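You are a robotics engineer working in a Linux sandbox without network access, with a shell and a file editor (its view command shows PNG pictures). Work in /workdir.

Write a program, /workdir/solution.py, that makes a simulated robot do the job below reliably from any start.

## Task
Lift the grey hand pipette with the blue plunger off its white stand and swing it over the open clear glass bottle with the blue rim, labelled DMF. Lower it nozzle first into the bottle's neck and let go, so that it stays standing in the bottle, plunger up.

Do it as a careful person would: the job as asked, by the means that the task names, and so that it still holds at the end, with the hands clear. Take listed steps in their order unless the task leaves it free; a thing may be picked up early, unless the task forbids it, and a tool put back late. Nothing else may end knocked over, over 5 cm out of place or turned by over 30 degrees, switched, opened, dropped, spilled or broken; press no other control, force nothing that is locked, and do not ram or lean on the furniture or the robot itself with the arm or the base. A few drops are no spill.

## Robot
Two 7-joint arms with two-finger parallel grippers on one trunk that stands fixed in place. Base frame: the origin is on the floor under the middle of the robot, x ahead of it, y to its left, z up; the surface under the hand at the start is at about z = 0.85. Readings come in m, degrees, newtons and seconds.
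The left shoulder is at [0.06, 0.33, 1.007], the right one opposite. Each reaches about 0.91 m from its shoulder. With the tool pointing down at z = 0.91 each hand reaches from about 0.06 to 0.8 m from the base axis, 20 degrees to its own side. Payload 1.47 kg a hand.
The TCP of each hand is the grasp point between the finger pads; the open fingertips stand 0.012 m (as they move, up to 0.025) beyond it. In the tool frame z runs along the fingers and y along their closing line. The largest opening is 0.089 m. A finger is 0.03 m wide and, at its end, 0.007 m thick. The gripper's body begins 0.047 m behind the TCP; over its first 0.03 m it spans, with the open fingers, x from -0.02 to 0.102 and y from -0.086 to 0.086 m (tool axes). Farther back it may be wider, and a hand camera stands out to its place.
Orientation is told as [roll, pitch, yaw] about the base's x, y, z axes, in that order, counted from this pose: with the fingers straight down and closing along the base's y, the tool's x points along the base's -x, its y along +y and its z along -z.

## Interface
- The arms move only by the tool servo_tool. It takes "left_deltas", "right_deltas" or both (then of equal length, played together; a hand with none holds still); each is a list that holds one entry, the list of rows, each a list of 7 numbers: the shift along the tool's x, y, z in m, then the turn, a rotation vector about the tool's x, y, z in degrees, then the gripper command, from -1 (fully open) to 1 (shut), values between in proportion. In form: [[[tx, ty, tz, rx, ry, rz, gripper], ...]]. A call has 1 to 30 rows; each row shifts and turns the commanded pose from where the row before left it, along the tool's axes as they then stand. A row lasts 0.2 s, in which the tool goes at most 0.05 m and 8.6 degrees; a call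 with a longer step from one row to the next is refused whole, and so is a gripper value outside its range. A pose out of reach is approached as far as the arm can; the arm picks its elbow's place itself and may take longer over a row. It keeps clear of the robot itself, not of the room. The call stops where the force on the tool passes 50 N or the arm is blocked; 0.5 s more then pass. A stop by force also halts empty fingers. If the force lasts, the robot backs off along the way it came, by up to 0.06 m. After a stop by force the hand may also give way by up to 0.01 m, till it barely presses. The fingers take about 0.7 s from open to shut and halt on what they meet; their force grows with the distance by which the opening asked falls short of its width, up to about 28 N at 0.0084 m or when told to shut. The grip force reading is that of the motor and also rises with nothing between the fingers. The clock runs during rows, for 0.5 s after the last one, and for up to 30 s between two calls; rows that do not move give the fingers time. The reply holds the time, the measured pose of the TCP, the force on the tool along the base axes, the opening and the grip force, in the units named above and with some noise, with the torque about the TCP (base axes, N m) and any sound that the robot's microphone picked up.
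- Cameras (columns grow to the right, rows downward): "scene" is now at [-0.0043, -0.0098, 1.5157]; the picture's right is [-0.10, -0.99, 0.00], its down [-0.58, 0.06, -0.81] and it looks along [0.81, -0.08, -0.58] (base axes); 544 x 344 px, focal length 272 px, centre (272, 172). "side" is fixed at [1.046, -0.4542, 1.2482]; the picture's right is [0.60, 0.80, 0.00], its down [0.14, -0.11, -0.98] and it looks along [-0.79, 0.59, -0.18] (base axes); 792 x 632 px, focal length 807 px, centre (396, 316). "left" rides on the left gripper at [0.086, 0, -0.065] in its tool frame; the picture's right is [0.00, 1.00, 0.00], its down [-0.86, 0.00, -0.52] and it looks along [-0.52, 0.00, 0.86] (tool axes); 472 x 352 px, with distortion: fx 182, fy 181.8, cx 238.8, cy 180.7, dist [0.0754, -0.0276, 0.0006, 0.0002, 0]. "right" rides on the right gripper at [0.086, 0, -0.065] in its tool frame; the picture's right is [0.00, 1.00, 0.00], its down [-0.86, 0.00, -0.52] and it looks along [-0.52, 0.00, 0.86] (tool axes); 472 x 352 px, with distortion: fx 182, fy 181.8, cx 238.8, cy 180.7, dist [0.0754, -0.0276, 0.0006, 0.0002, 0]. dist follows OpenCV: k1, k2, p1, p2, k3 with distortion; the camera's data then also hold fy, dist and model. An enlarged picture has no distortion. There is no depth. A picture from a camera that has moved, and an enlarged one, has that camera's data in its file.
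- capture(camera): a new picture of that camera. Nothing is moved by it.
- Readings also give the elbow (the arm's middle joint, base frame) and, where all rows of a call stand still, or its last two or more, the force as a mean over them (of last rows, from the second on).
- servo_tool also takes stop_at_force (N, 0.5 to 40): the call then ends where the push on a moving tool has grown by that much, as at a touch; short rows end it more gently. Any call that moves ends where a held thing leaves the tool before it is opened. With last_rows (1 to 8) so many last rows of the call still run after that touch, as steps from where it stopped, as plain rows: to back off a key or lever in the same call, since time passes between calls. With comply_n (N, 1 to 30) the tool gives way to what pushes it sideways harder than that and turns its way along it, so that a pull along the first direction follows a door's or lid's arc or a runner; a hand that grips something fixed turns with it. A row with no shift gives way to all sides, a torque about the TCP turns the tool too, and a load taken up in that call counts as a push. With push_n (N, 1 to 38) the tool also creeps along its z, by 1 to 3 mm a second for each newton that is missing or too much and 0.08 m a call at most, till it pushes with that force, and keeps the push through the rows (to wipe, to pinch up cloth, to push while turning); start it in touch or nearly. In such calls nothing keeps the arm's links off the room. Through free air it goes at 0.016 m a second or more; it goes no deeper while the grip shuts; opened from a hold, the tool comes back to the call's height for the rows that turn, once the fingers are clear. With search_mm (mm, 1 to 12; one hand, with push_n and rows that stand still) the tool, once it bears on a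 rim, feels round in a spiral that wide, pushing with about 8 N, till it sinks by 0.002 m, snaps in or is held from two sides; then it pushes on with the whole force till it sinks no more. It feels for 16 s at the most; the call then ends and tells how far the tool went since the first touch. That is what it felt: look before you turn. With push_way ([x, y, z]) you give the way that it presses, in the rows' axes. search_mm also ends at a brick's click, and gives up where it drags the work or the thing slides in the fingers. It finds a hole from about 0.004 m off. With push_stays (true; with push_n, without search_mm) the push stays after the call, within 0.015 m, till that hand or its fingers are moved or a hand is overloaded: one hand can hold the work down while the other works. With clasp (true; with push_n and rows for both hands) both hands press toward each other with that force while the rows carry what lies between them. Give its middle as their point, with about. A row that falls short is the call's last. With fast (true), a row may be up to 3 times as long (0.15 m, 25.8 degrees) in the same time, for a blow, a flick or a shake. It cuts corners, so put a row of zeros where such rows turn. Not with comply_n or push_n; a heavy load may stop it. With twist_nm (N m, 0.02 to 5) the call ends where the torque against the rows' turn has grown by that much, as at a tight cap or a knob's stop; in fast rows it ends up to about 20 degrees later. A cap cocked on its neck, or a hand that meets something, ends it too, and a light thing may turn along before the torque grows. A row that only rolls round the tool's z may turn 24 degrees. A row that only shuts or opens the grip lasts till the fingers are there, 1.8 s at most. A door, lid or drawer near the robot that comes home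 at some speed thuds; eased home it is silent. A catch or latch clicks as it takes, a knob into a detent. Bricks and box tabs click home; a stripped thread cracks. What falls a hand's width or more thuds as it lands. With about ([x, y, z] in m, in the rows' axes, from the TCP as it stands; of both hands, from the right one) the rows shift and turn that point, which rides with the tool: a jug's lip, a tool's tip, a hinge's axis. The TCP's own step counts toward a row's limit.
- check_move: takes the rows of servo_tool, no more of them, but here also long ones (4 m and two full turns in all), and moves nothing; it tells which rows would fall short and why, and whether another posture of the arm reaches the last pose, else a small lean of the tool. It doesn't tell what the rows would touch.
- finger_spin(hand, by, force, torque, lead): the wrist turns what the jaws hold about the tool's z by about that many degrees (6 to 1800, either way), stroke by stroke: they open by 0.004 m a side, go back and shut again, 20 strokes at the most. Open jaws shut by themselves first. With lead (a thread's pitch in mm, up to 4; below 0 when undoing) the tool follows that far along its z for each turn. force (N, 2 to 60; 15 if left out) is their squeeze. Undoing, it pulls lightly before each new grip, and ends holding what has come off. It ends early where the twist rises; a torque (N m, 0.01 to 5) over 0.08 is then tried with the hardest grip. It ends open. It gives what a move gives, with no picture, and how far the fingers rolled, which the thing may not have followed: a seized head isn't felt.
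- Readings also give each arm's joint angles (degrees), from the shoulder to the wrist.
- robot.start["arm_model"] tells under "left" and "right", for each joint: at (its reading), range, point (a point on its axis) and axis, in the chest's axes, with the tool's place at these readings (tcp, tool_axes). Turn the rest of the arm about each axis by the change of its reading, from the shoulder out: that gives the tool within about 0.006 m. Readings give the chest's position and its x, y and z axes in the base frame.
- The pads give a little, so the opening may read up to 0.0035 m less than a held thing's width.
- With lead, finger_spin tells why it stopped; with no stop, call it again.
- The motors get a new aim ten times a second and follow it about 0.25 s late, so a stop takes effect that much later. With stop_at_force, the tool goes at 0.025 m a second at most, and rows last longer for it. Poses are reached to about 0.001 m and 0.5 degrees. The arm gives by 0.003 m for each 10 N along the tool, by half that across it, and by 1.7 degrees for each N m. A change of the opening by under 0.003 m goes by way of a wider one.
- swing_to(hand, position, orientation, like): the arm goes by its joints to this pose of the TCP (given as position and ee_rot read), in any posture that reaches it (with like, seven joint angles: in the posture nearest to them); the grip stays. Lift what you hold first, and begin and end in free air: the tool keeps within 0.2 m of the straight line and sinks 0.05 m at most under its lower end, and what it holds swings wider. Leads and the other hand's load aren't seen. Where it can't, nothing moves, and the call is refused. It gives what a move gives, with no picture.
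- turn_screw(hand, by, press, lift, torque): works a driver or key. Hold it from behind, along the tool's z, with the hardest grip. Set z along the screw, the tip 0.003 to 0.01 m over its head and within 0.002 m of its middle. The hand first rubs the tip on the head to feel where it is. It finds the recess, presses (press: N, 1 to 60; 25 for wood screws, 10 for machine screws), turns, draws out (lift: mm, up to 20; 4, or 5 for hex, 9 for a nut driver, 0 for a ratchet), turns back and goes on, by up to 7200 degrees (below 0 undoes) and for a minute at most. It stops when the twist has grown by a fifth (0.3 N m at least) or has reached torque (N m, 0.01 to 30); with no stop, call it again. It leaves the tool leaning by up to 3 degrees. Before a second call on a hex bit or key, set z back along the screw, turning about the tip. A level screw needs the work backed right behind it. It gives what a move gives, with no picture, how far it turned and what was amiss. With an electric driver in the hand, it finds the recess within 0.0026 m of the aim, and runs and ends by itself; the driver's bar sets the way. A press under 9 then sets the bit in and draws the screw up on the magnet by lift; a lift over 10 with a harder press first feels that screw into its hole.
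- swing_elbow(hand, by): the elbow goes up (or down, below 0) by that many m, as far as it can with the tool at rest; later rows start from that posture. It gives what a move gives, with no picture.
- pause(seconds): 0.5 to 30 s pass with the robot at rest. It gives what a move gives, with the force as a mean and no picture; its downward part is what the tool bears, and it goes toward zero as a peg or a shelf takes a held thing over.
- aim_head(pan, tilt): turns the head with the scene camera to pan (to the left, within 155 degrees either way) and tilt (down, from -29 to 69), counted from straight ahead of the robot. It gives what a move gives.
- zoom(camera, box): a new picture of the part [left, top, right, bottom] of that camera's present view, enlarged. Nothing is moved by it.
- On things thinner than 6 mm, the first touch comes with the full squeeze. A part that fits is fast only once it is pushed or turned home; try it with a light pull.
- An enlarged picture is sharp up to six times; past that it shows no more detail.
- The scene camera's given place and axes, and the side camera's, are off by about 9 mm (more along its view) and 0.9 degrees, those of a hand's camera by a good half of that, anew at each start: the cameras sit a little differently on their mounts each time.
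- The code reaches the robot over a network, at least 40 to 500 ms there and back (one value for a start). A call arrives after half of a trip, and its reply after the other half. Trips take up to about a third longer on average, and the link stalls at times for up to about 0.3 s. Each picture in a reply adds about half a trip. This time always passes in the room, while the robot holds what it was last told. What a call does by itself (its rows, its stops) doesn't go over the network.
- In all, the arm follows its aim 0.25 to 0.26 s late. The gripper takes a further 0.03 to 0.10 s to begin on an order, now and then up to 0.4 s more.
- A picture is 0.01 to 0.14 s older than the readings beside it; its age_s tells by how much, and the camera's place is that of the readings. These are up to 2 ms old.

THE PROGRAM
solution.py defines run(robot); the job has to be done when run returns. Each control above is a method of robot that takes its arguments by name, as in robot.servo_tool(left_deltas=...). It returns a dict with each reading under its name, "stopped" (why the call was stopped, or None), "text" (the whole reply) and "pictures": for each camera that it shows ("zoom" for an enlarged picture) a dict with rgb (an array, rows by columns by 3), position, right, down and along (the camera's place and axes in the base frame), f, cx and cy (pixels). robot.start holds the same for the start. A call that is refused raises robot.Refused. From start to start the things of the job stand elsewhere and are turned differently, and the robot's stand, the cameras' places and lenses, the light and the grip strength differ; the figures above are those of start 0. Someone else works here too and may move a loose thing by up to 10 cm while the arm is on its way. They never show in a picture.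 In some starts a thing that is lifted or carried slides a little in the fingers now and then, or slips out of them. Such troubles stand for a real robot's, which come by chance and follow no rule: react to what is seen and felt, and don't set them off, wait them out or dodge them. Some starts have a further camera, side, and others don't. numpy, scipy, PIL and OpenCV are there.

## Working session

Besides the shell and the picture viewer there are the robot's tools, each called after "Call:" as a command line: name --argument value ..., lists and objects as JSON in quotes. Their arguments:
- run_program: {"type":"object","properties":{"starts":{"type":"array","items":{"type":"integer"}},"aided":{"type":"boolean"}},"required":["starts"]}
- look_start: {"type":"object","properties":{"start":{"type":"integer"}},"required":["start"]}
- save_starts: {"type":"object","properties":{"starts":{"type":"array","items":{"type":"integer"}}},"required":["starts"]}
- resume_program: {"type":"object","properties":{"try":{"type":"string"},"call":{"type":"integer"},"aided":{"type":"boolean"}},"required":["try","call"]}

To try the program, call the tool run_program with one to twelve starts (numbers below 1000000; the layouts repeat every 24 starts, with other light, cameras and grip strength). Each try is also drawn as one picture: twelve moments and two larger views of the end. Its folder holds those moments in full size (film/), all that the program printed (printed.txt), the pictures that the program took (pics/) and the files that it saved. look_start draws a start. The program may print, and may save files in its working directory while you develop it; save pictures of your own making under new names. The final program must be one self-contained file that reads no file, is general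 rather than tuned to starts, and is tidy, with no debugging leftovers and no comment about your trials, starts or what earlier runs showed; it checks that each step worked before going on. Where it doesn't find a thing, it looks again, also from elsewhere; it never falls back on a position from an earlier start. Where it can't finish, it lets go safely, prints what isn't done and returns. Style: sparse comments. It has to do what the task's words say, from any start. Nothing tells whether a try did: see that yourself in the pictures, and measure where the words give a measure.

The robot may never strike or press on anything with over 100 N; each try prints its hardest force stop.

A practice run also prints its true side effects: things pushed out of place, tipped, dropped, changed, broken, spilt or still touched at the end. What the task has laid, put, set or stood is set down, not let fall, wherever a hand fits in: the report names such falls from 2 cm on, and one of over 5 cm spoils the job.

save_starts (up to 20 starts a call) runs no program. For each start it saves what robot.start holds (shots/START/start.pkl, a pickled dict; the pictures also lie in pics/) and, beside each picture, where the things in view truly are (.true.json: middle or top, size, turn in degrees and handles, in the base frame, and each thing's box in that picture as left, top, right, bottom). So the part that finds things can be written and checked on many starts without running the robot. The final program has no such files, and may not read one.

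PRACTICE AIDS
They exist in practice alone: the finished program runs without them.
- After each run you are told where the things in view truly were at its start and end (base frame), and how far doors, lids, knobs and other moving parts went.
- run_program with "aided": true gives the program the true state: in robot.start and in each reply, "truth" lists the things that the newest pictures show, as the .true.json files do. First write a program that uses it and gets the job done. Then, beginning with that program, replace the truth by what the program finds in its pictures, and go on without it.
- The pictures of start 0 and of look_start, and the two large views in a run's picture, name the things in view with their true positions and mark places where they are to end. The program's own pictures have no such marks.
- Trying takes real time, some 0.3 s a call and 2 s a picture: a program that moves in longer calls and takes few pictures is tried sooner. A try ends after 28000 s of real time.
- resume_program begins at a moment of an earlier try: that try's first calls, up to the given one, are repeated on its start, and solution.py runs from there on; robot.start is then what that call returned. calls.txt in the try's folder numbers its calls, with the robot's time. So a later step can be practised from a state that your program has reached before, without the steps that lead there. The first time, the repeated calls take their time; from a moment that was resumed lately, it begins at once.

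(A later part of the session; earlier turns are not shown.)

```bash
cd /workdir; cat > kin.py <<'E'
import numpy as np,pickle
from scipy.spatial.transform import Rotation as Rot
from scipy.optimize import least_squares
R0=np.diag([-1.,1,-1])
def rod(a,t):
    K=np.array([[0,-a[2],a[1]],[a[2],0,-a[0]],[-a[1],a[0],0]])
    return np.eye(3)+np.sin(t)*K+(1-np.cos(t))*K@K
class Arm:
    def __init__(s,st,h):
        m=st['arm_model'][h];c=np.array(st['chest position'])
        s.at=np.radians(m['at']);s.rng=np.radians(m['range']);s.pt=np.array(m['point'])+c
        s.ax=np.array(m['axis']);s.ax/=np.linalg.norm(s.ax,axis=1)[:,None];s.tcp=np.array(m['tcp'])+c;s.R=np.array(m['tool_axes']).T
    def fk(s,q):
        R=np.eye(3);t=np.zeros(3);P=[];A=[]
        for i in range(7):
            P.append(R@s.pt[i]+t);A.append(R@s.ax[i])
            r=rod(s.ax[i],q[i]-s.at[i]);t=t+R@(s.pt[i]-r@s.pt[i]);R=R@r
        return R@s.tcp+t,R@s.R,np.array(P),np.array(A)
    def ik(s,p,R,q,n=60):
        q=q.copy()
        for _ in range(n):
            t,r,P,A=s.fk(q)
            e=np.r_[p-t,.3*Rot.from_matrix(R@r.T).as_rotvec()]
            if np.linalg.norm(e)<1e-4: return q,True
            J=np.vstack([np.cross(A,t-P).T,.3*A.T])
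            d=J.T@np.linalg.solve(J@J.T+1e-4*np.eye(6),e)
            q=np.clip(q+d*min(1,.3/np.abs(d).max()),s.rng[:,0],s.rng[:,1])
        return q,False
def tool(yaw,tilt):
    y,t=np.radians([yaw,tilt])
    z=np.array([np.cos(y)*np.cos(t),np.sin(y)*np.cos(t),-np.sin(t)]);x=np.array([np.cos(y)*np.sin(t),np.sin(y)*np.sin(t),np.cos(t)])
    return np.c_[x,np.cross(z,x),z]
if __name__=='__main__':
    st=pickle.load(open('shots/5/start.pkl','rb'))
    np.set_printoptions(precision=3,suppress=True,linewidth=200)
    rs=np.random.RandomState(0)
    for h,p,yaw in (('right',[.5,-.17,1.035],10),('right',[.40,-.185,1.07],10),('left',[.5,-.17,1.035],-25),('left',[.84,.05,1.15],-20)):
        a=Arm(st,h);print(h,p,yaw);L=[]
        for k in range(60):
            q,ok=a.ik(np.array(p),tool(yaw,20),rs.uniform(a.rng[:,0],a.rng[:,1])*.8)
            if ok:
                t,r,P,A=a.fk(q)
                if P[3][2]>1.05 and abs(q[0])<2.2 and abs(q[2])<2: L.append((P[3][1],np.degrees(q).round(),P[3],P[4]))
        for l in sorted(L,key=lambda l:l[0]): print('  ',*l[1:])
E
python3 kin.py
```

```text
right [0.5, -0.17, 1.035] 10
   [  95.  -75.  -64.  158. -131.   66.   86.] [ 0.132 -0.602  1.103] [ 0.283 -0.285  1.114]
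   [-57.  45. 109. 154.  52. -74. -61.] [ 0.207 -0.465  1.227] [ 0.248 -0.147  1.085]
   [  31.  -26.  -12.  149. -138.   18.  138.] [-0.005 -0.383  1.293] [ 0.3   -0.257  1.173]
   [ 77. -15. -36. 159.  46. -49. -32.] [ 0.082 -0.372  1.301] [ 0.243 -0.175  1.059]
   [ 29. -13.   8. 162.  38. -42. -18.] [ 0.043 -0.331  1.304] [ 0.243 -0.192  1.052]
   [ 16. -14.  19. 162.  34. -41. -14.] [ 0.034 -0.32   1.303] [ 0.244 -0.197  1.05 ]
   [  -2.  -26.   22.  145. -156.   10.  168.] [-0.025 -0.307  1.291] [ 0.299 -0.221  1.189]
   [ -3. -17.  36. 163.  27. -38.  -4.] [ 0.016 -0.297  1.3  ] [ 0.245 -0.209  1.048]
   [-12. -20.  42. 164.  21. -37.   2.] [ 0.007 -0.283  1.296] [ 0.247 -0.217  1.048]
   [ -19.  -31.   41.  143. -175.    7. -164.] [-0.038 -0.259  1.279] [ 0.292 -0.185  1.188]
   [-24. -25.  49. 165.   9. -35.  14.] [-0.007 -0.257  1.288] [ 0.25  -0.233  1.05 ]
   [-35. -31.  54. 165.  -7. -35.  31.] [-0.02  -0.223  1.273] [ 0.256 -0.253  1.058]
   [-37. -33.  55. 165. -11. -36.  35.] [-0.021 -0.214  1.269] [ 0.258 -0.257  1.061]
   [-44. -38.  57. 164. -22. -37.  46.] [-0.024 -0.189  1.256] [ 0.263 -0.267  1.07 ]
   [-39. -54.  68. 148. 140.  17. -93.] [-0.083 -0.151  1.197] [ 0.26  -0.135  1.124]
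   [-43. -65.  71. 151. 132.  25. -77.] [-0.095 -0.117  1.146] [ 0.253 -0.138  1.104]
right [0.4, -0.185, 1.07] 10
   [105. -44. -36. 164.  75. -75. -60.] [ 0.135 -0.489  1.247] [ 0.147 -0.163  1.119]
   [ 36. -60. -15. 169. -98.  22.  92.] [-0.116 -0.475  1.199] [ 0.186 -0.3    1.157]
   [ 85. -38. -20. 165.  78. -62. -56.] [ 0.067 -0.471  1.269] [ 0.146 -0.166  1.115]
   [ 55. -36.   6. 166.  82. -45. -52.] [-0.019 -0.432  1.275] [ 0.145 -0.169  1.11 ]
   [   8.  -56.    4.  166. -100.   -1.  103.] [-0.154 -0.355  1.213] [ 0.19  -0.297  1.17 ]
   [ 12. -51.  42. 170.  78. -14. -37.] [-0.147 -0.338  1.221] [ 0.143 -0.184  1.097]
   [  8. -60.  34. 178.  26.  -9.   7.] [-0.173 -0.332  1.193] [ 0.148 -0.239  1.084]
   [  5. -62.  25. 179.  -5.  -9.  28.] [-0.176 -0.328  1.188] [ 0.155 -0.264  1.091]
   [  3. -62.  20. 178. -25.  -9.  42.] [-0.176 -0.324  1.189] [ 0.161 -0.278  1.101]
   [  2. -62.  19. 178. -28.  -9.  44.] [-0.175 -0.323  1.189] [ 0.162 -0.28   1.103]
   [  2. -62.  17. 178. -34.  -9.  48.] [-0.175 -0.321  1.19 ] [ 0.164 -0.284  1.107]
   [  0. -61.  15. 176. -47. -10.  57.] [-0.173 -0.317  1.192] [ 0.169 -0.291  1.116]
   [  -1.  -52.   25.  152. -165.   -8. -175.] [-0.143 -0.305  1.223] [ 0.196 -0.214  1.226]
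   [ -1. -61.  51. 166.  98.   0. -52.] [-0.18  -0.284  1.177] [ 0.145 -0.169  1.11 ]
   [-10. -60.  15. 169. -80. -16.  89.] [-0.163 -0.276  1.196] [ 0.184 -0.3    1.153]
   [ -6. -68.  55. 168.  97.   8. -47.] [-0.194 -0.259  1.145] [ 0.145 -0.174  1.106]
   [-34. -68.  29. 167. -83. -38.  99.] [-0.137 -0.167  1.16 ] [ 0.189 -0.299  1.166]
left [0.5, -0.17, 1.035] -25
   [ 113.   75. -105.  107.  -72.  -36.  141.] [-0.002  0.053  1.096] [ 0.328 -0.037  1.175]
   [-56. -79.  90. 110. 109.  19. -32.] [-0.059  0.063  1.065] [ 0.253 -0.099  1.059]
   [-56. -71.  95. 108. 108.  12. -37.] [-0.051  0.07   1.1  ] [ 0.252 -0.104  1.062]
   [121.  58. -76. 105. 109.   1. -48.] [-0.027  0.084  1.151] [ 0.25  -0.116  1.072]
   [-60. -56. 105. 105. 111.  -1. -51.] [-0.022  0.087  1.158] [ 0.25  -0.119  1.075]
   [ -67.  -48.  110.   94.  154.   -9. -104.] [0.014 0.099 1.189] [ 0.264 -0.141  1.137]
   [ -67.  -48.  110.   94.  155.   -9. -105.] [0.014 0.099 1.189] [ 0.265 -0.141  1.138]
   [ 113.   48.  -71.   93.  163.  -10. -114.] [0.017 0.1   1.191] [ 0.27  -0.139  1.148]
   [ -67.  -48.  107.   92.  175.  -10. -126.] [0.019 0.101 1.193] [ 0.278 -0.134  1.162]
   [ 112.   47.  -74.   92. -175.  -10. -137.] [0.021 0.103 1.195] [ 0.285 -0.127  1.171]
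   [ 112.   47.  -74.   92. -175.  -10. -137.] [0.021 0.103 1.195] [ 0.285 -0.127  1.171]
   [119.  50. -87. 119. -36. -16.  85.] [-0.005  0.106  1.192] [ 0.32  -0.002  1.113]
   [-61. -47.  99. 122. -10. -15.  58.] [-0.003  0.112  1.2  ] [ 0.305 -0.007  1.082]
   [-61. -45. 105. 122.  11. -15.  37.] [0.    0.115 1.205] [ 0.291 -0.021  1.063]
   [105.  35. -48. 110.  69. -24. -29.] [0.048 0.131 1.228] [ 0.254 -0.095  1.057]
   [ 113.   35.  -76.  105. -110.    0.  146.] [0.037 0.145 1.239] [ 0.327 -0.043  1.179]
   [  99.   20.  -54.  109. -108.   15.  132.] [0.081 0.197 1.272] [ 0.33  -0.028  1.167]
   [ 26.  40.  54. 101.  61. -63. -64.] [0.23  0.198 1.213] [ 0.251 -0.129  1.089]
   [ 18.  54.  73.  99.  52. -75. -75.] [0.279 0.208 1.168] [ 0.253 -0.136  1.101]
   [ 16.  60.  80.  98.  47. -79. -81.] [0.295 0.209 1.144] [ 0.254 -0.138  1.108]
   [  70.   13.  -20.  110. -110.   24.  126.] [0.115 0.228 1.281] [ 0.33  -0.023  1.162]
   [  68.   13.  -17.  110. -111.   25.  126.] [0.118 0.23  1.282] [ 0.33  -0.022  1.161]
   [  65.   13.  -13.  111. -111.   25.  125.] [0.12  0.232 1.282] [ 0.33  -0.022  1.161]
   [ -13.   79.  100.  119. -145.   84.   84.] [0.35  0.345 1.073] [ 0.32  -0.002  1.112]
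left [0.84, 0.05, 1.15] -20
   [-122.  -80.   75.   66.  126.   47.  -40.] [0.253 0.113 1.071] [0.587 0.091 1.179]
   [-121.  -75.   83.   65.  120.   43.  -43.] [0.248 0.115 1.091] [0.586 0.088 1.182]
   [ 41.  43. -29.  65.  61.   9. -43.] [0.253 0.196 1.19 ] [0.586 0.087 1.182]
   [ 40.  43. -28.  65.  60.   8. -42.] [0.253 0.198 1.191] [0.587 0.088 1.181]
   [ 40.  42. -27.  66.  58.   8. -42.] [0.254 0.2   1.192] [0.587 0.089 1.181]
   [ 36.  41. -21.  67.  51.   6. -38.] [0.256 0.209 1.196] [0.587 0.093 1.178]
   [ 26.  39.  -6.  70.  22.   1. -18.] [0.264 0.238 1.204] [0.591 0.116 1.166]
   [ 25.  38.  -5.  71.  19.   1. -16.] [0.264 0.24  1.204] [0.591 0.118 1.166]
   [ 25.  38.  -5.  71.  18.   1. -15.] [0.265 0.241 1.204] [0.592 0.119 1.165]
   [ 23.  38.  -3.  71.  13.   1. -11.] [0.266 0.246 1.205] [0.593 0.125 1.164]
   [19. 38.  1. 72. -1.  0.  1.] [0.27  0.257 1.205] [0.598 0.139 1.163]
   [ 13.  39.   8.  70. -21.   1.  17.] [0.277 0.273 1.203] [0.606 0.158 1.166]
   [  9.  39.  13.  69. -34.   3.  26.] [0.281 0.284 1.201] [0.611 0.168 1.17 ]
   [  7.  40.  15.  68. -39.   3.  29.] [0.283 0.289 1.199] [0.613 0.172 1.172]
   [  6.  40.  16.  68. -41.   4.  31.] [0.284 0.291 1.199] [0.614 0.173 1.173]
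   [  5.  40.  18.  68. -44.   4.  33.] [0.286 0.294 1.198] [0.616 0.175 1.174]
   [  2.  42.  23.  66. -52.   6.  37.] [0.29  0.302 1.194] [0.618 0.18  1.178]
   [  1.  42.  24.  66. -53.   7.  38.] [0.29  0.304 1.194] [0.619 0.18  1.178]
   [ -2.  43.  29.  65. -60.   8.  41.] [0.294 0.311 1.19 ] [0.621 0.183 1.181]
   [ -6.  45.  38.  64. -69.  12.  45.] [0.299 0.322 1.184] [0.623 0.186 1.184]
   [ -20.   67.   86.   64. -110.   36.   45.] [0.333 0.373 1.117] [0.623 0.186 1.184]
```

```bash
cd /workdir; cat > lib.py <<'E'
import numpy as np, time, pickle
from scipy.spatial.transform import Rotation as Rot
np.set_printoptions(precision=4,suppress=True,linewidth=200)
R0=np.diag([-1.,1,-1])
def rod(a,t):
    K=np.array([[0,-a[2],a[1]],[a[2],0,-a[0]],[-a[1],a[0],0]])
    return np.eye(3)+np.sin(t)*K+(1-np.cos(t))*K@K
def tool(yaw,tilt):
    y,t=np.radians([yaw,tilt])
    z=np.array([np.cos(y)*np.cos(t),np.sin(y)*np.cos(t),-np.sin(t)]);x=np.array([np.cos(y)*np.sin(t),np.sin(y)*np.sin(t),np.cos(t)])
    return np.c_[x,np.cross(z,x),z]
def euler(R): return Rot.from_matrix(R@R0).as_euler('xyz',degrees=True).tolist()
class B:
    def __init__(s,robot):
        s.r=robot;s.st=dict(robot.start);s.g={'left':-1,'right':-1};s.log=[]
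    def call(s,n,**k):
        r=getattr(s.r,n)(**k);s.st.update(r);return r
    def pose(s,h): return np.array(s.st[h+'_position']),Rot.from_euler('xyz',s.st[h+'_ee_rot'],degrees=True).as_matrix()@R0
    def show(s,h,tag):
        T={t['name']:t for t in s.st.get('truth',[])};p=T.get('hand pipette',{})
        print(tag,'t',s.st['clock'],s.st[h+'_position'],s.st[h+'_ee_rot'],'q',s.st[h+'_joint angles'],'F',s.st[h+'_contact_force'],'w',s.st[h+'_grip_width'],s.st[h+'_finger_force'],s.st['stopped'],'| pip',p.get('centre'),p.get('tilt'),'bot',T.get('glass bottle',{}).get('centre'),T.get('pipette stand',{}).get('centre'))
    def go(s,h,p,R,step=.03,turn=6,w=None,tag='',**k):
        if w is not None: s.g[h]=float(np.clip(1-2*w/.089,-1,1))
        p0,r0=s.pose(h);p=np.array(p);rv=Rot.from_matrix(r0.T@R).as_rotvec()
        n=int(max(1,np.ceil(np.linalg.norm(p-p0)/step),np.ceil(np.degrees(np.linalg.norm(rv))/turn)))
        rows=[];r=r0
        for i in range(n):
            rows.append([*(r.T@(p-p0)/n),*np.degrees(rv/n),s.g[h]]);r=r@Rot.from_rotvec(rv/n).as_matrix()
        rows=np.array(rows).tolist()
        for i in range(0,n,30): o=s.call('servo_tool',**{h+'_deltas':[rows[i:i+30]]},**k)
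        s.show(h,tag);print('      err',s.pose(h)[0]-p,np.degrees(Rot.from_matrix(s.pose(h)[1]@R.T).as_rotvec()))
        return o
    def grip(s,h,w):
        s.g[h]=float(np.clip(1-2*w/.089,-1,1))
        s.call('servo_tool',**{h+'_deltas':[[[0]*6+[s.g[h]]]*3]});s.show(h,'grip')
    def look(s,c,P=None,half=None):
        if P is None: return s.call('capture',camera=c)['pictures'][c]
        p=s.call('capture',camera=c)['pictures'][c]
        d=np.array(P)-p['position']; z=d@p['along'];H,W=p['rgb'].shape[:2]
        u=p['cx']+p['f']*(d@p['right'])/z; v=p['cy']+p['f']*(d@p['down'])/z; r=p['f']*half/z
        return s.call('zoom',camera=c,box=[int(max(0,u-r*W/H)),int(max(0,v-r)),int(min(W,u+r*W/H)),int(min(H,v+r))])['pictures']['zoom']
E
cat > e1.py <<'E'
def run(robot):
    b=B(robot);T={t['name']:t for t in robot.start['truth']}
    P=np.array(T['hand pipette']['centre']);Bo=np.array(T['glass bottle']['centre'])
    h='left';R=tool(-20,20)
    b.go('right',[.3,-.45,1.27],R0,step=.05,tag='park')
    G=np.array([P[0],P[1],1.022])-R[:,2]*.012
    r=b.call('swing_to',hand=h,position=(G-R[:,2]*.13+[0,0,.05]).tolist(),orientation=euler(R),like=[50,0,-10,130,50,-40,-30]);b.show(h,'swing');print(r['text'])
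    r=b.call('swing_to',hand='right',position=[.42,-.40,1.1],orientation=euler(tool(80,-10)));b.show('right','swing')
    b.look(h)
    b.go(h,G-R[:,2]*.08,R,tag='pre')
    for w in (.089,.045,.021,0):
        b.grip(h,w)
        b.look('right',b.pose(h)[0],.07)
        b.call('zoom',camera=h,box=[100,130,380,340])
E
cat lib.py e1.py > solution.py
```

```text
(no output)
```

Call:
run_program --starts '[5]' --aided true

```text
start 5: the program ran to its end; ended at 17 s after 21 calls; force stops 0; side effects: none; picture: runs/004_start5/film.png
truly, at the start (base frame, m): hand pipette middle [0.5, -0.17, 0.985], turned -90.0 degrees; glass bottle middle [0.613, -0.086, 0.921], turned 88.0 degrees; pipette plunger middle [0.5, -0.17, 1.096], slid to -0.0 (shut 0.0, open 0.014); sample pot cap middle [0.619, 0.004, 0.901], turned -90.0 degrees; used pipette tip middle [0.567, 0.093, 0.853], turned -160.0 degrees; pipette stand middle [0.5, -0.17, 0.959], turned -90.0 degrees; sample pot middle [0.619, 0.004, 0.877], turned -90.0 degrees; vial rack middle [0.701, 0.165, 0.93], turned -90.0 degrees
truly, at the end (base frame, m): hand pipette middle [0.5, -0.17, 0.985], turned -90.0 degrees; glass bottle middle [0.613, -0.086, 0.921], turned 88.0 degrees; pipette plunger middle [0.5, -0.17, 1.096], slid to -0.0 (shut 0.0, open 0.014); pipette stand middle [0.5, -0.17, 0.959], turned -90.0 degrees; tube cap middle [0.65, -0.466, 0.964], turned 175.0 degrees; tube cap middle [0.65, -0.508, 0.964], turned 175.0 degrees; sample pot cap middle [0.619, 0.004, 0.901], turned -90.0 degrees; sample pot middle [0.619, 0.004, 0.877], turned -90.0 degrees; tube cap middle [0.65, -0.55, 0.964], turned 175.0 degrees; sample tube middle [0.65, -0.466, 0.91],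 turned 175.0 degrees; sample tube middle [0.65, -0.508, 0.91], turned 175.0 degrees; used pipette tip middle [0.567, 0.093, 0.853], turned -160.0 degrees; sample tube middle [0.65, -0.55, 0.91], turned 175.0 degrees; tube rack middle [0.65, -0.55, 0.877], turned -90.0 degrees; glass vial middle [0.67, 0.105, 0.943], turned -64.0 degrees; glass vial middle [0.67, 0.121, 0.943], turned -101.0 degrees
truly, parts that move: pipette plunger slides from 0 (shut) to 14 (open) mm: -0 at the start, -0 to -0 on the way, -0 at the end; tip drawer slides from 0 (shut) to 380 (open) mm: 0 at the start, 0 to 0 on the way, 0 at the end
 F [-0.4, 1.1, 0.3] w 0.0888 0.1 None | pip [0.5, -0.17, 0.985] 180 bot [0.613, -0.086, 0.921] [0.5, -0.17, 0.959]
      err [0.0007 0.0001 0.0007] [0.2    0.0002 0.1   ]
swing t 5.8 [0.3746, -0.1245, 1.1207] [0.5, 70.0, 160.3] q [60.4, 11.6, 23.5, 110.2, 91.2, -59.8, -65.1] F [0.1, -0.6, 1.1] w 0.089 0.1 None | pip [0.5, -0.17, 0.985] 180 bot [0.613, -0.086, 0.921] [0.5, -0.17, 0.959]
clock: 5.8
left_position: [0.3746, -0.1245, 1.1207]
left_ee_rot: [0.5, 70.0, 160.3]
left_contact_force: [0.1, -0.6, 1.1]
left_torque: [0.0, 0.02, 0.0]
left_grip_width: 0.089
left_finger_force: 0.1
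left_joint angles: [60.4, 11.6, 23.5, 110.2, 91.2, -59.8, -65.1]
left_elbow: [0.0917, 0.2263, 1.2842]
right_position: [0.3006, -0.4504, 1.27]
right_ee_rot: [0.0, 0.0, 0.0]
right_contact_force: [-0.2, -0.1, 0.0]
right_torque: [-0.03, -0.02, 0.03]
right_grip_width: 0.0888
right_finger_force: 0.1
right_joint angles: [65.4, -45.9, -33.5, 85.2, -31.6, 130.9, -161.3]
right_elbow: [0.0126, -0.5078, 1.2425]
chest position: [-0.0, 0.0, 1.0071]
chest axes: [[1.0, 0.0, 0.0], [0.0, 1.0, 0.0], [0.0, 0.0, 1.0]]
head pan, tilt: [-8.4, 42.7]
swing t 8.5 [0.4201, -0.4, 1.1] [-179.9, 80.1, 80.0] q [-29.7, 10.6, -21.0, 122.5, 70.1, 128.3, -137.1] F [0.1, -0.4, -1.0] w 0.0888 0.0 None | pip [0.5, -0.17, 0.985] 180 bot [0.613, -0.086, 0.921] [0.5, -0.17, 0.959]
pre t 9.9 [0.4189, -0.1395, 1.0531] [-0.3, 70.1, 159.9] q [62.1, 20.4, 16.6, 112.5, 80.2, -57.0, -52.5] F [-0.2, -0.5, -0.2] w 0.089 0.1 None | pip [0.5, -0.17, 0.985] 180 bot [0.613, -0.086, 0.921] [0.5, -0.17, 0.959]
      err [ 0.0001  0.0009 -0.0004] [ 0.0619 -0.129   0.182 ]
grip t 11.1 [0.4189, -0.1395, 1.0531] [-0.2, 70.1, 160.0] q [62.1, 20.4, 16.6, 112.4, 80.2, -57.0, -52.5] F [0.3, -0.6, -0.1] w 0.089 0.1 None | pip [0.5, -0.17, 0.985] 180 bot [0.613, -0.086, 0.921] [0.5, -0.17, 0.959]
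grip t 13.0 [0.4189, -0.1395, 1.0531] [-0.2, 70.1, 160.0] q [62.1, 20.4, 16.6, 112.4, 80.2, -57.0, -52.5] F [-0.4, -0.2, 0.0] w 0.0449 0.1 None | pip [0.5, -0.17, 0.985] 180 bot [0.613, -0.086, 0.921] [0.5, -0.17, 0.959]
grip t 14.7 [0.4189, -0.1395, 1.0531] [-0.2, 70.1, 160.0] q [62.1, 20.4, 16.6, 112.4, 80.2, -57.0, -52.5] F [0.0, -0.4, 0.7] w 0.0212 0.1 None | pip [0.5, -0.17, 0.985] 180 bot [0.613, -0.086, 0.921] [0.5, -0.17, 0.959]
grip t 16.4 [0.4189, -0.1395, 1.0531] [-0.1, 70.1, 160.0] q [62.1, 20.4, 16.6, 112.4, 80.2, -57.0, -52.5] F [-0.3, 0.2, 0.7] w 0.0003 21.2 None | pip [0.5, -0.17, 0.985] 180 bot [0.613, -0.086, 0.921] [0.5, -0.17, 0.959]
```

```bash
cd /workdir; cat > mont.py <<'E'
import sys,glob
from PIL import Image,ImageDraw
out,cols,w=sys.argv[1],int(sys.argv[2]),int(sys.argv[3]);fs=sys.argv[4:]
ims=[Image.open(f).convert('RGB') for f in fs]
ims=[i.resize((w,int(i.height*w/i.width)),Image.LANCZOS) for i in ims]
h=max(i.height for i in ims)
m=Image.new('RGB',(cols*w,h*((len(ims)+cols-1)//cols)))
for k,i in enumerate(ims):
    ImageDraw.Draw(i).text((3,3),'/'.join(fs[k].split('/')[-3:]).replace('pics/',''),fill=(255,0,0));m.paste(i,((k%cols)*w,(k//cols)*h))
m.save(out)
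E
ls runs/004_start5/pics/*.png; python3 mont.py pics/m.png 3 472 $(ls runs/004_start5/pics/*.png | tail -n +5 | grep -v '0[1-9][0-9]_right\|00[5-9]_right')
```

```text
runs/004_start5/pics/000_left.png
runs/004_start5/pics/000_right.png
runs/004_start5/pics/000_scene.png
runs/004_start5/pics/000_side.png
runs/004_start5/pics/005_left.png
runs/004_start5/pics/009_right.png
runs/004_start5/pics/010_zoom.png
runs/004_start5/pics/011_zoom.png
runs/004_start5/pics/013_right.png
runs/004_start5/pics/014_zoom.png
runs/004_start5/pics/015_zoom.png
runs/004_start5/pics/017_right.png
runs/004_start5/pics/018_zoom.png
runs/004_start5/pics/019_zoom.png
runs/004_start5/pics/022_right.png
runs/004_start5/pics/023_zoom.png
runs/004_start5/pics/024_zoom.png
```

View /workdir/pics/m.png

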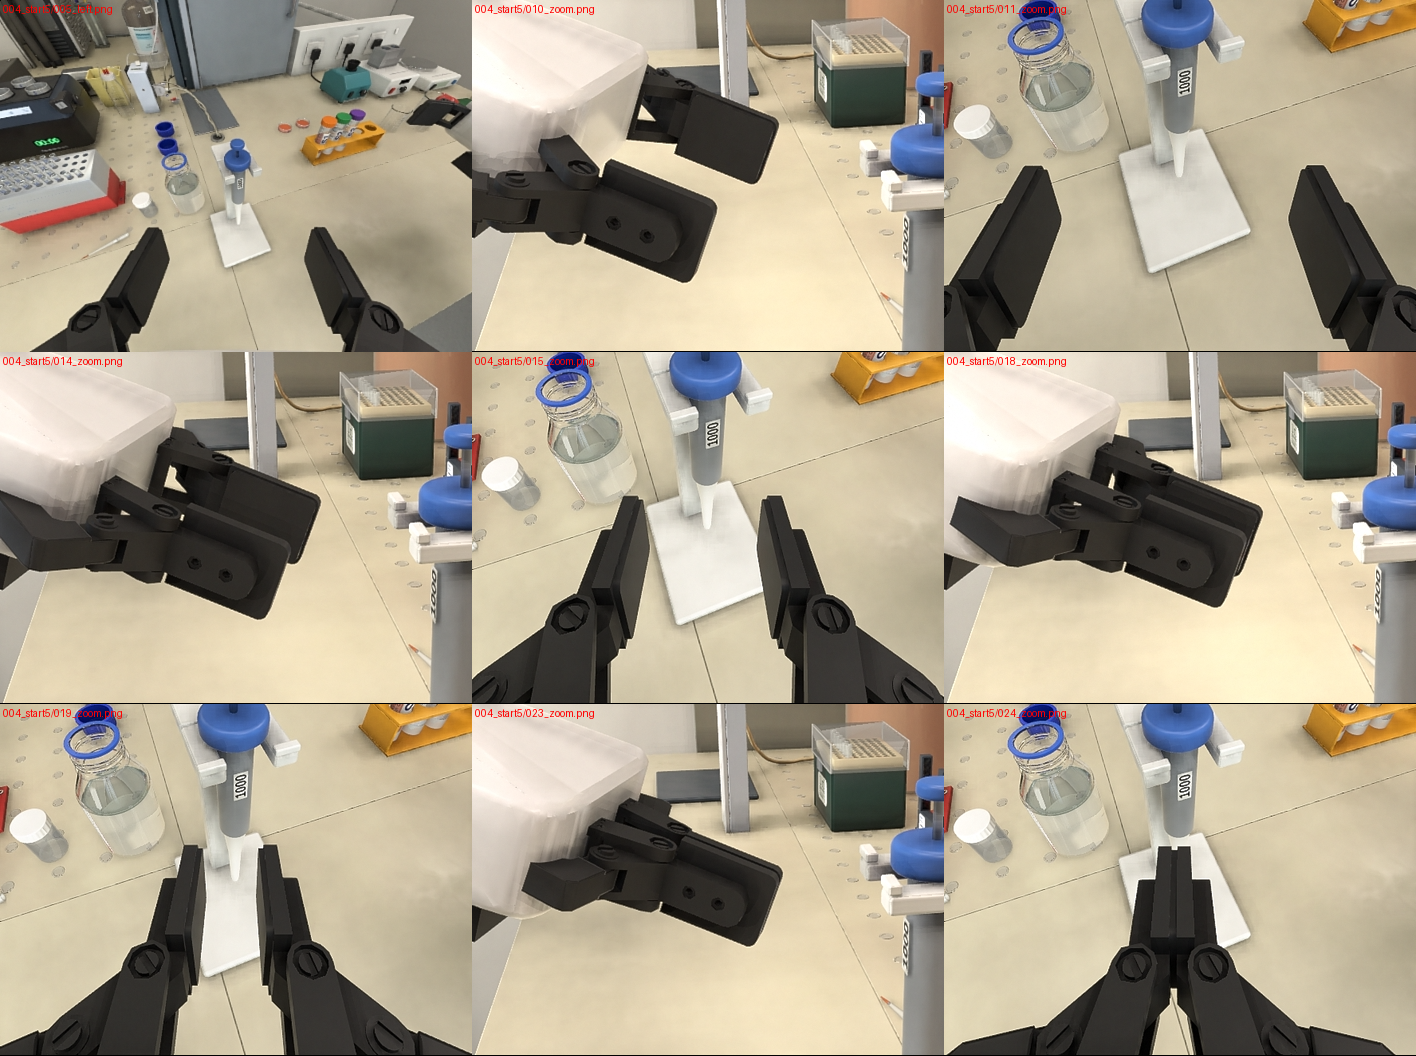

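View /workdir/runs/004_start5/film.png

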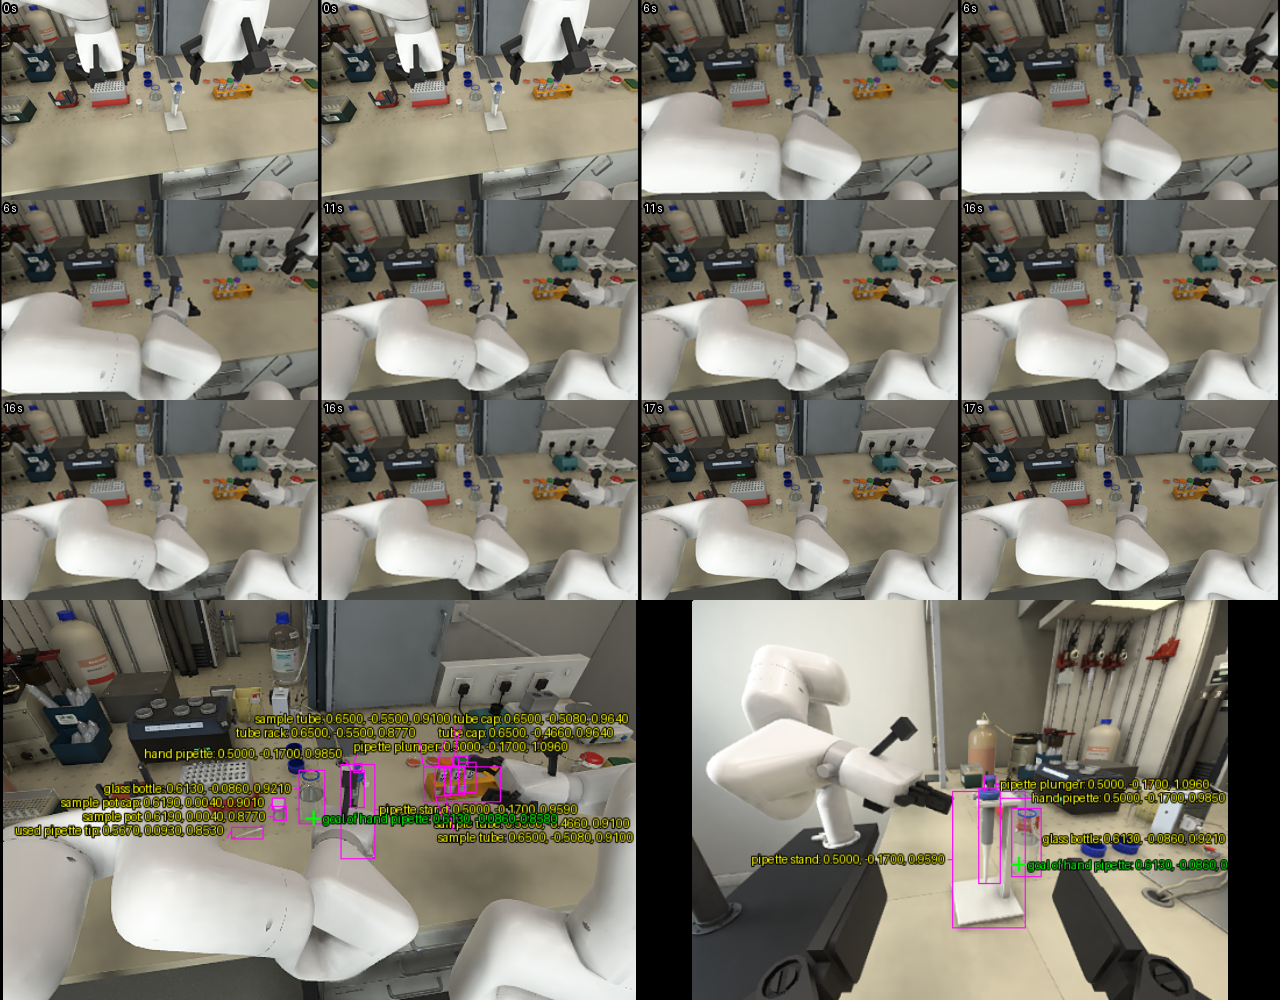

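```bash
cd /workdir; cat > e2.py <<'E'
def run(robot):
    b=B(robot);T={t['name']:t for t in robot.start['truth']}
    def tr(n):
        for t in b.st.get('truth',[]): T[t['name']]=t
        return np.array(T[n]['centre'])
    h='left';TH=15
    b.go('right',[.28,-.45,1.28],R0,step=.05,tag='park')
    b.go('left',[.28,.45,1.28],R0,step=.05,tag='park')
    b.call('aim_head',pan=0,tilt=40);b.look('scene');b.show(h,'looked')
    P=tr('hand pipette')
    R=tool(-15,TH)
    b.call('swing_to',hand=h,position=[.42,.1,1.25],orientation=euler(tool(-15,30)),like=[55,0,10,130,75,-50,-50]);b.show(h,'swing')
    G=np.array([P[0],P[1],1.026])-R[:,2]*.012
    b.go(h,G-R[:,2]*.13+[0,0,.05],R,w=.05,tag='view');b.look(h);P=tr('hand pipette')
    G=np.array([P[0],P[1],1.026])-R[:,2]*.012
    b.go(h,G-[.065,-.017,0],R,tag='pre');b.look(h);P=tr('hand pipette')
    G=np.array([P[0],P[1],1.026])-R[:,2]*.012
    b.go(h,G,R,step=.01,tag='in')
    b.grip(h,0)
    b.look(h)
    b.go(h,G+[-.003,0,.006],R,tag='lift')
    b.go(h,G+[-.06,0,.006],R,step=.01,tag='out');b.look(h)
    b.go(h,G+[-.06,0,.16],R,tag='up');b.look(h)
    Bo=tr('glass bottle')
    def plan(Bo):
        y0=np.degrees(np.arctan2(Bo[1]-.33,Bo[0]-.06));S=P[:2]+[.0115,0]
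        for y in np.arange(y0,-120,-2):
            d=np.array([np.cos(np.radians(y)),np.sin(np.radians(y))]);n=np.array([d[1],-d[0]])
            if min(np.linalg.norm(Bo[:2]-d*s+n*o-S)-r for s,o,r in ((0,0,.035),(.06,0,.075),(.1,0,.07),(.15,0,.06),(.2,.03,.06),(.26,.076,.065)))>.042+.025: break
        R=tool(y,TH);print('yaw',y)
        return np.array([Bo[0],Bo[1],0])-R[:,2]*.012,R
    G,R=plan(Bo)
    b.go(h,G+[0,0,1.186]-R[:,2]*[.08,.08,0],R,tag='near');b.look(h);b.look('scene')
    Bo=tr('glass bottle');G,R=plan(Bo)
    b.go(h,G+[0,0,1.15],R,tag='over');b.look(h);b.look('scene')
    Bo=tr('glass bottle');G,R=plan(Bo)
    b.go(h,G+[0,0,1.15],R,tag='over2')
    b.go(h,G+[0,0,1.08],R,step=.015,tag='half',stop_at_force=5);b.look(h)
    b.go(h,G+[0,0,1.014],R,step=.01,tag='down',stop_at_force=4);b.look(h)
    b.grip(h,.026);b.look(h)
    b.grip(h,.058);b.look(h)
    b.go(h,b.pose(h)[0]-R[:,2]*.08,R,step=.015,tag='back');b.look(h)
    b.go(h,b.pose(h)[0]+[0,0,.1],R,tag='up');b.look('scene');b.show(h,'end')
E
cat lib.py e2.py > solution.py
```

```text
(no output)
```

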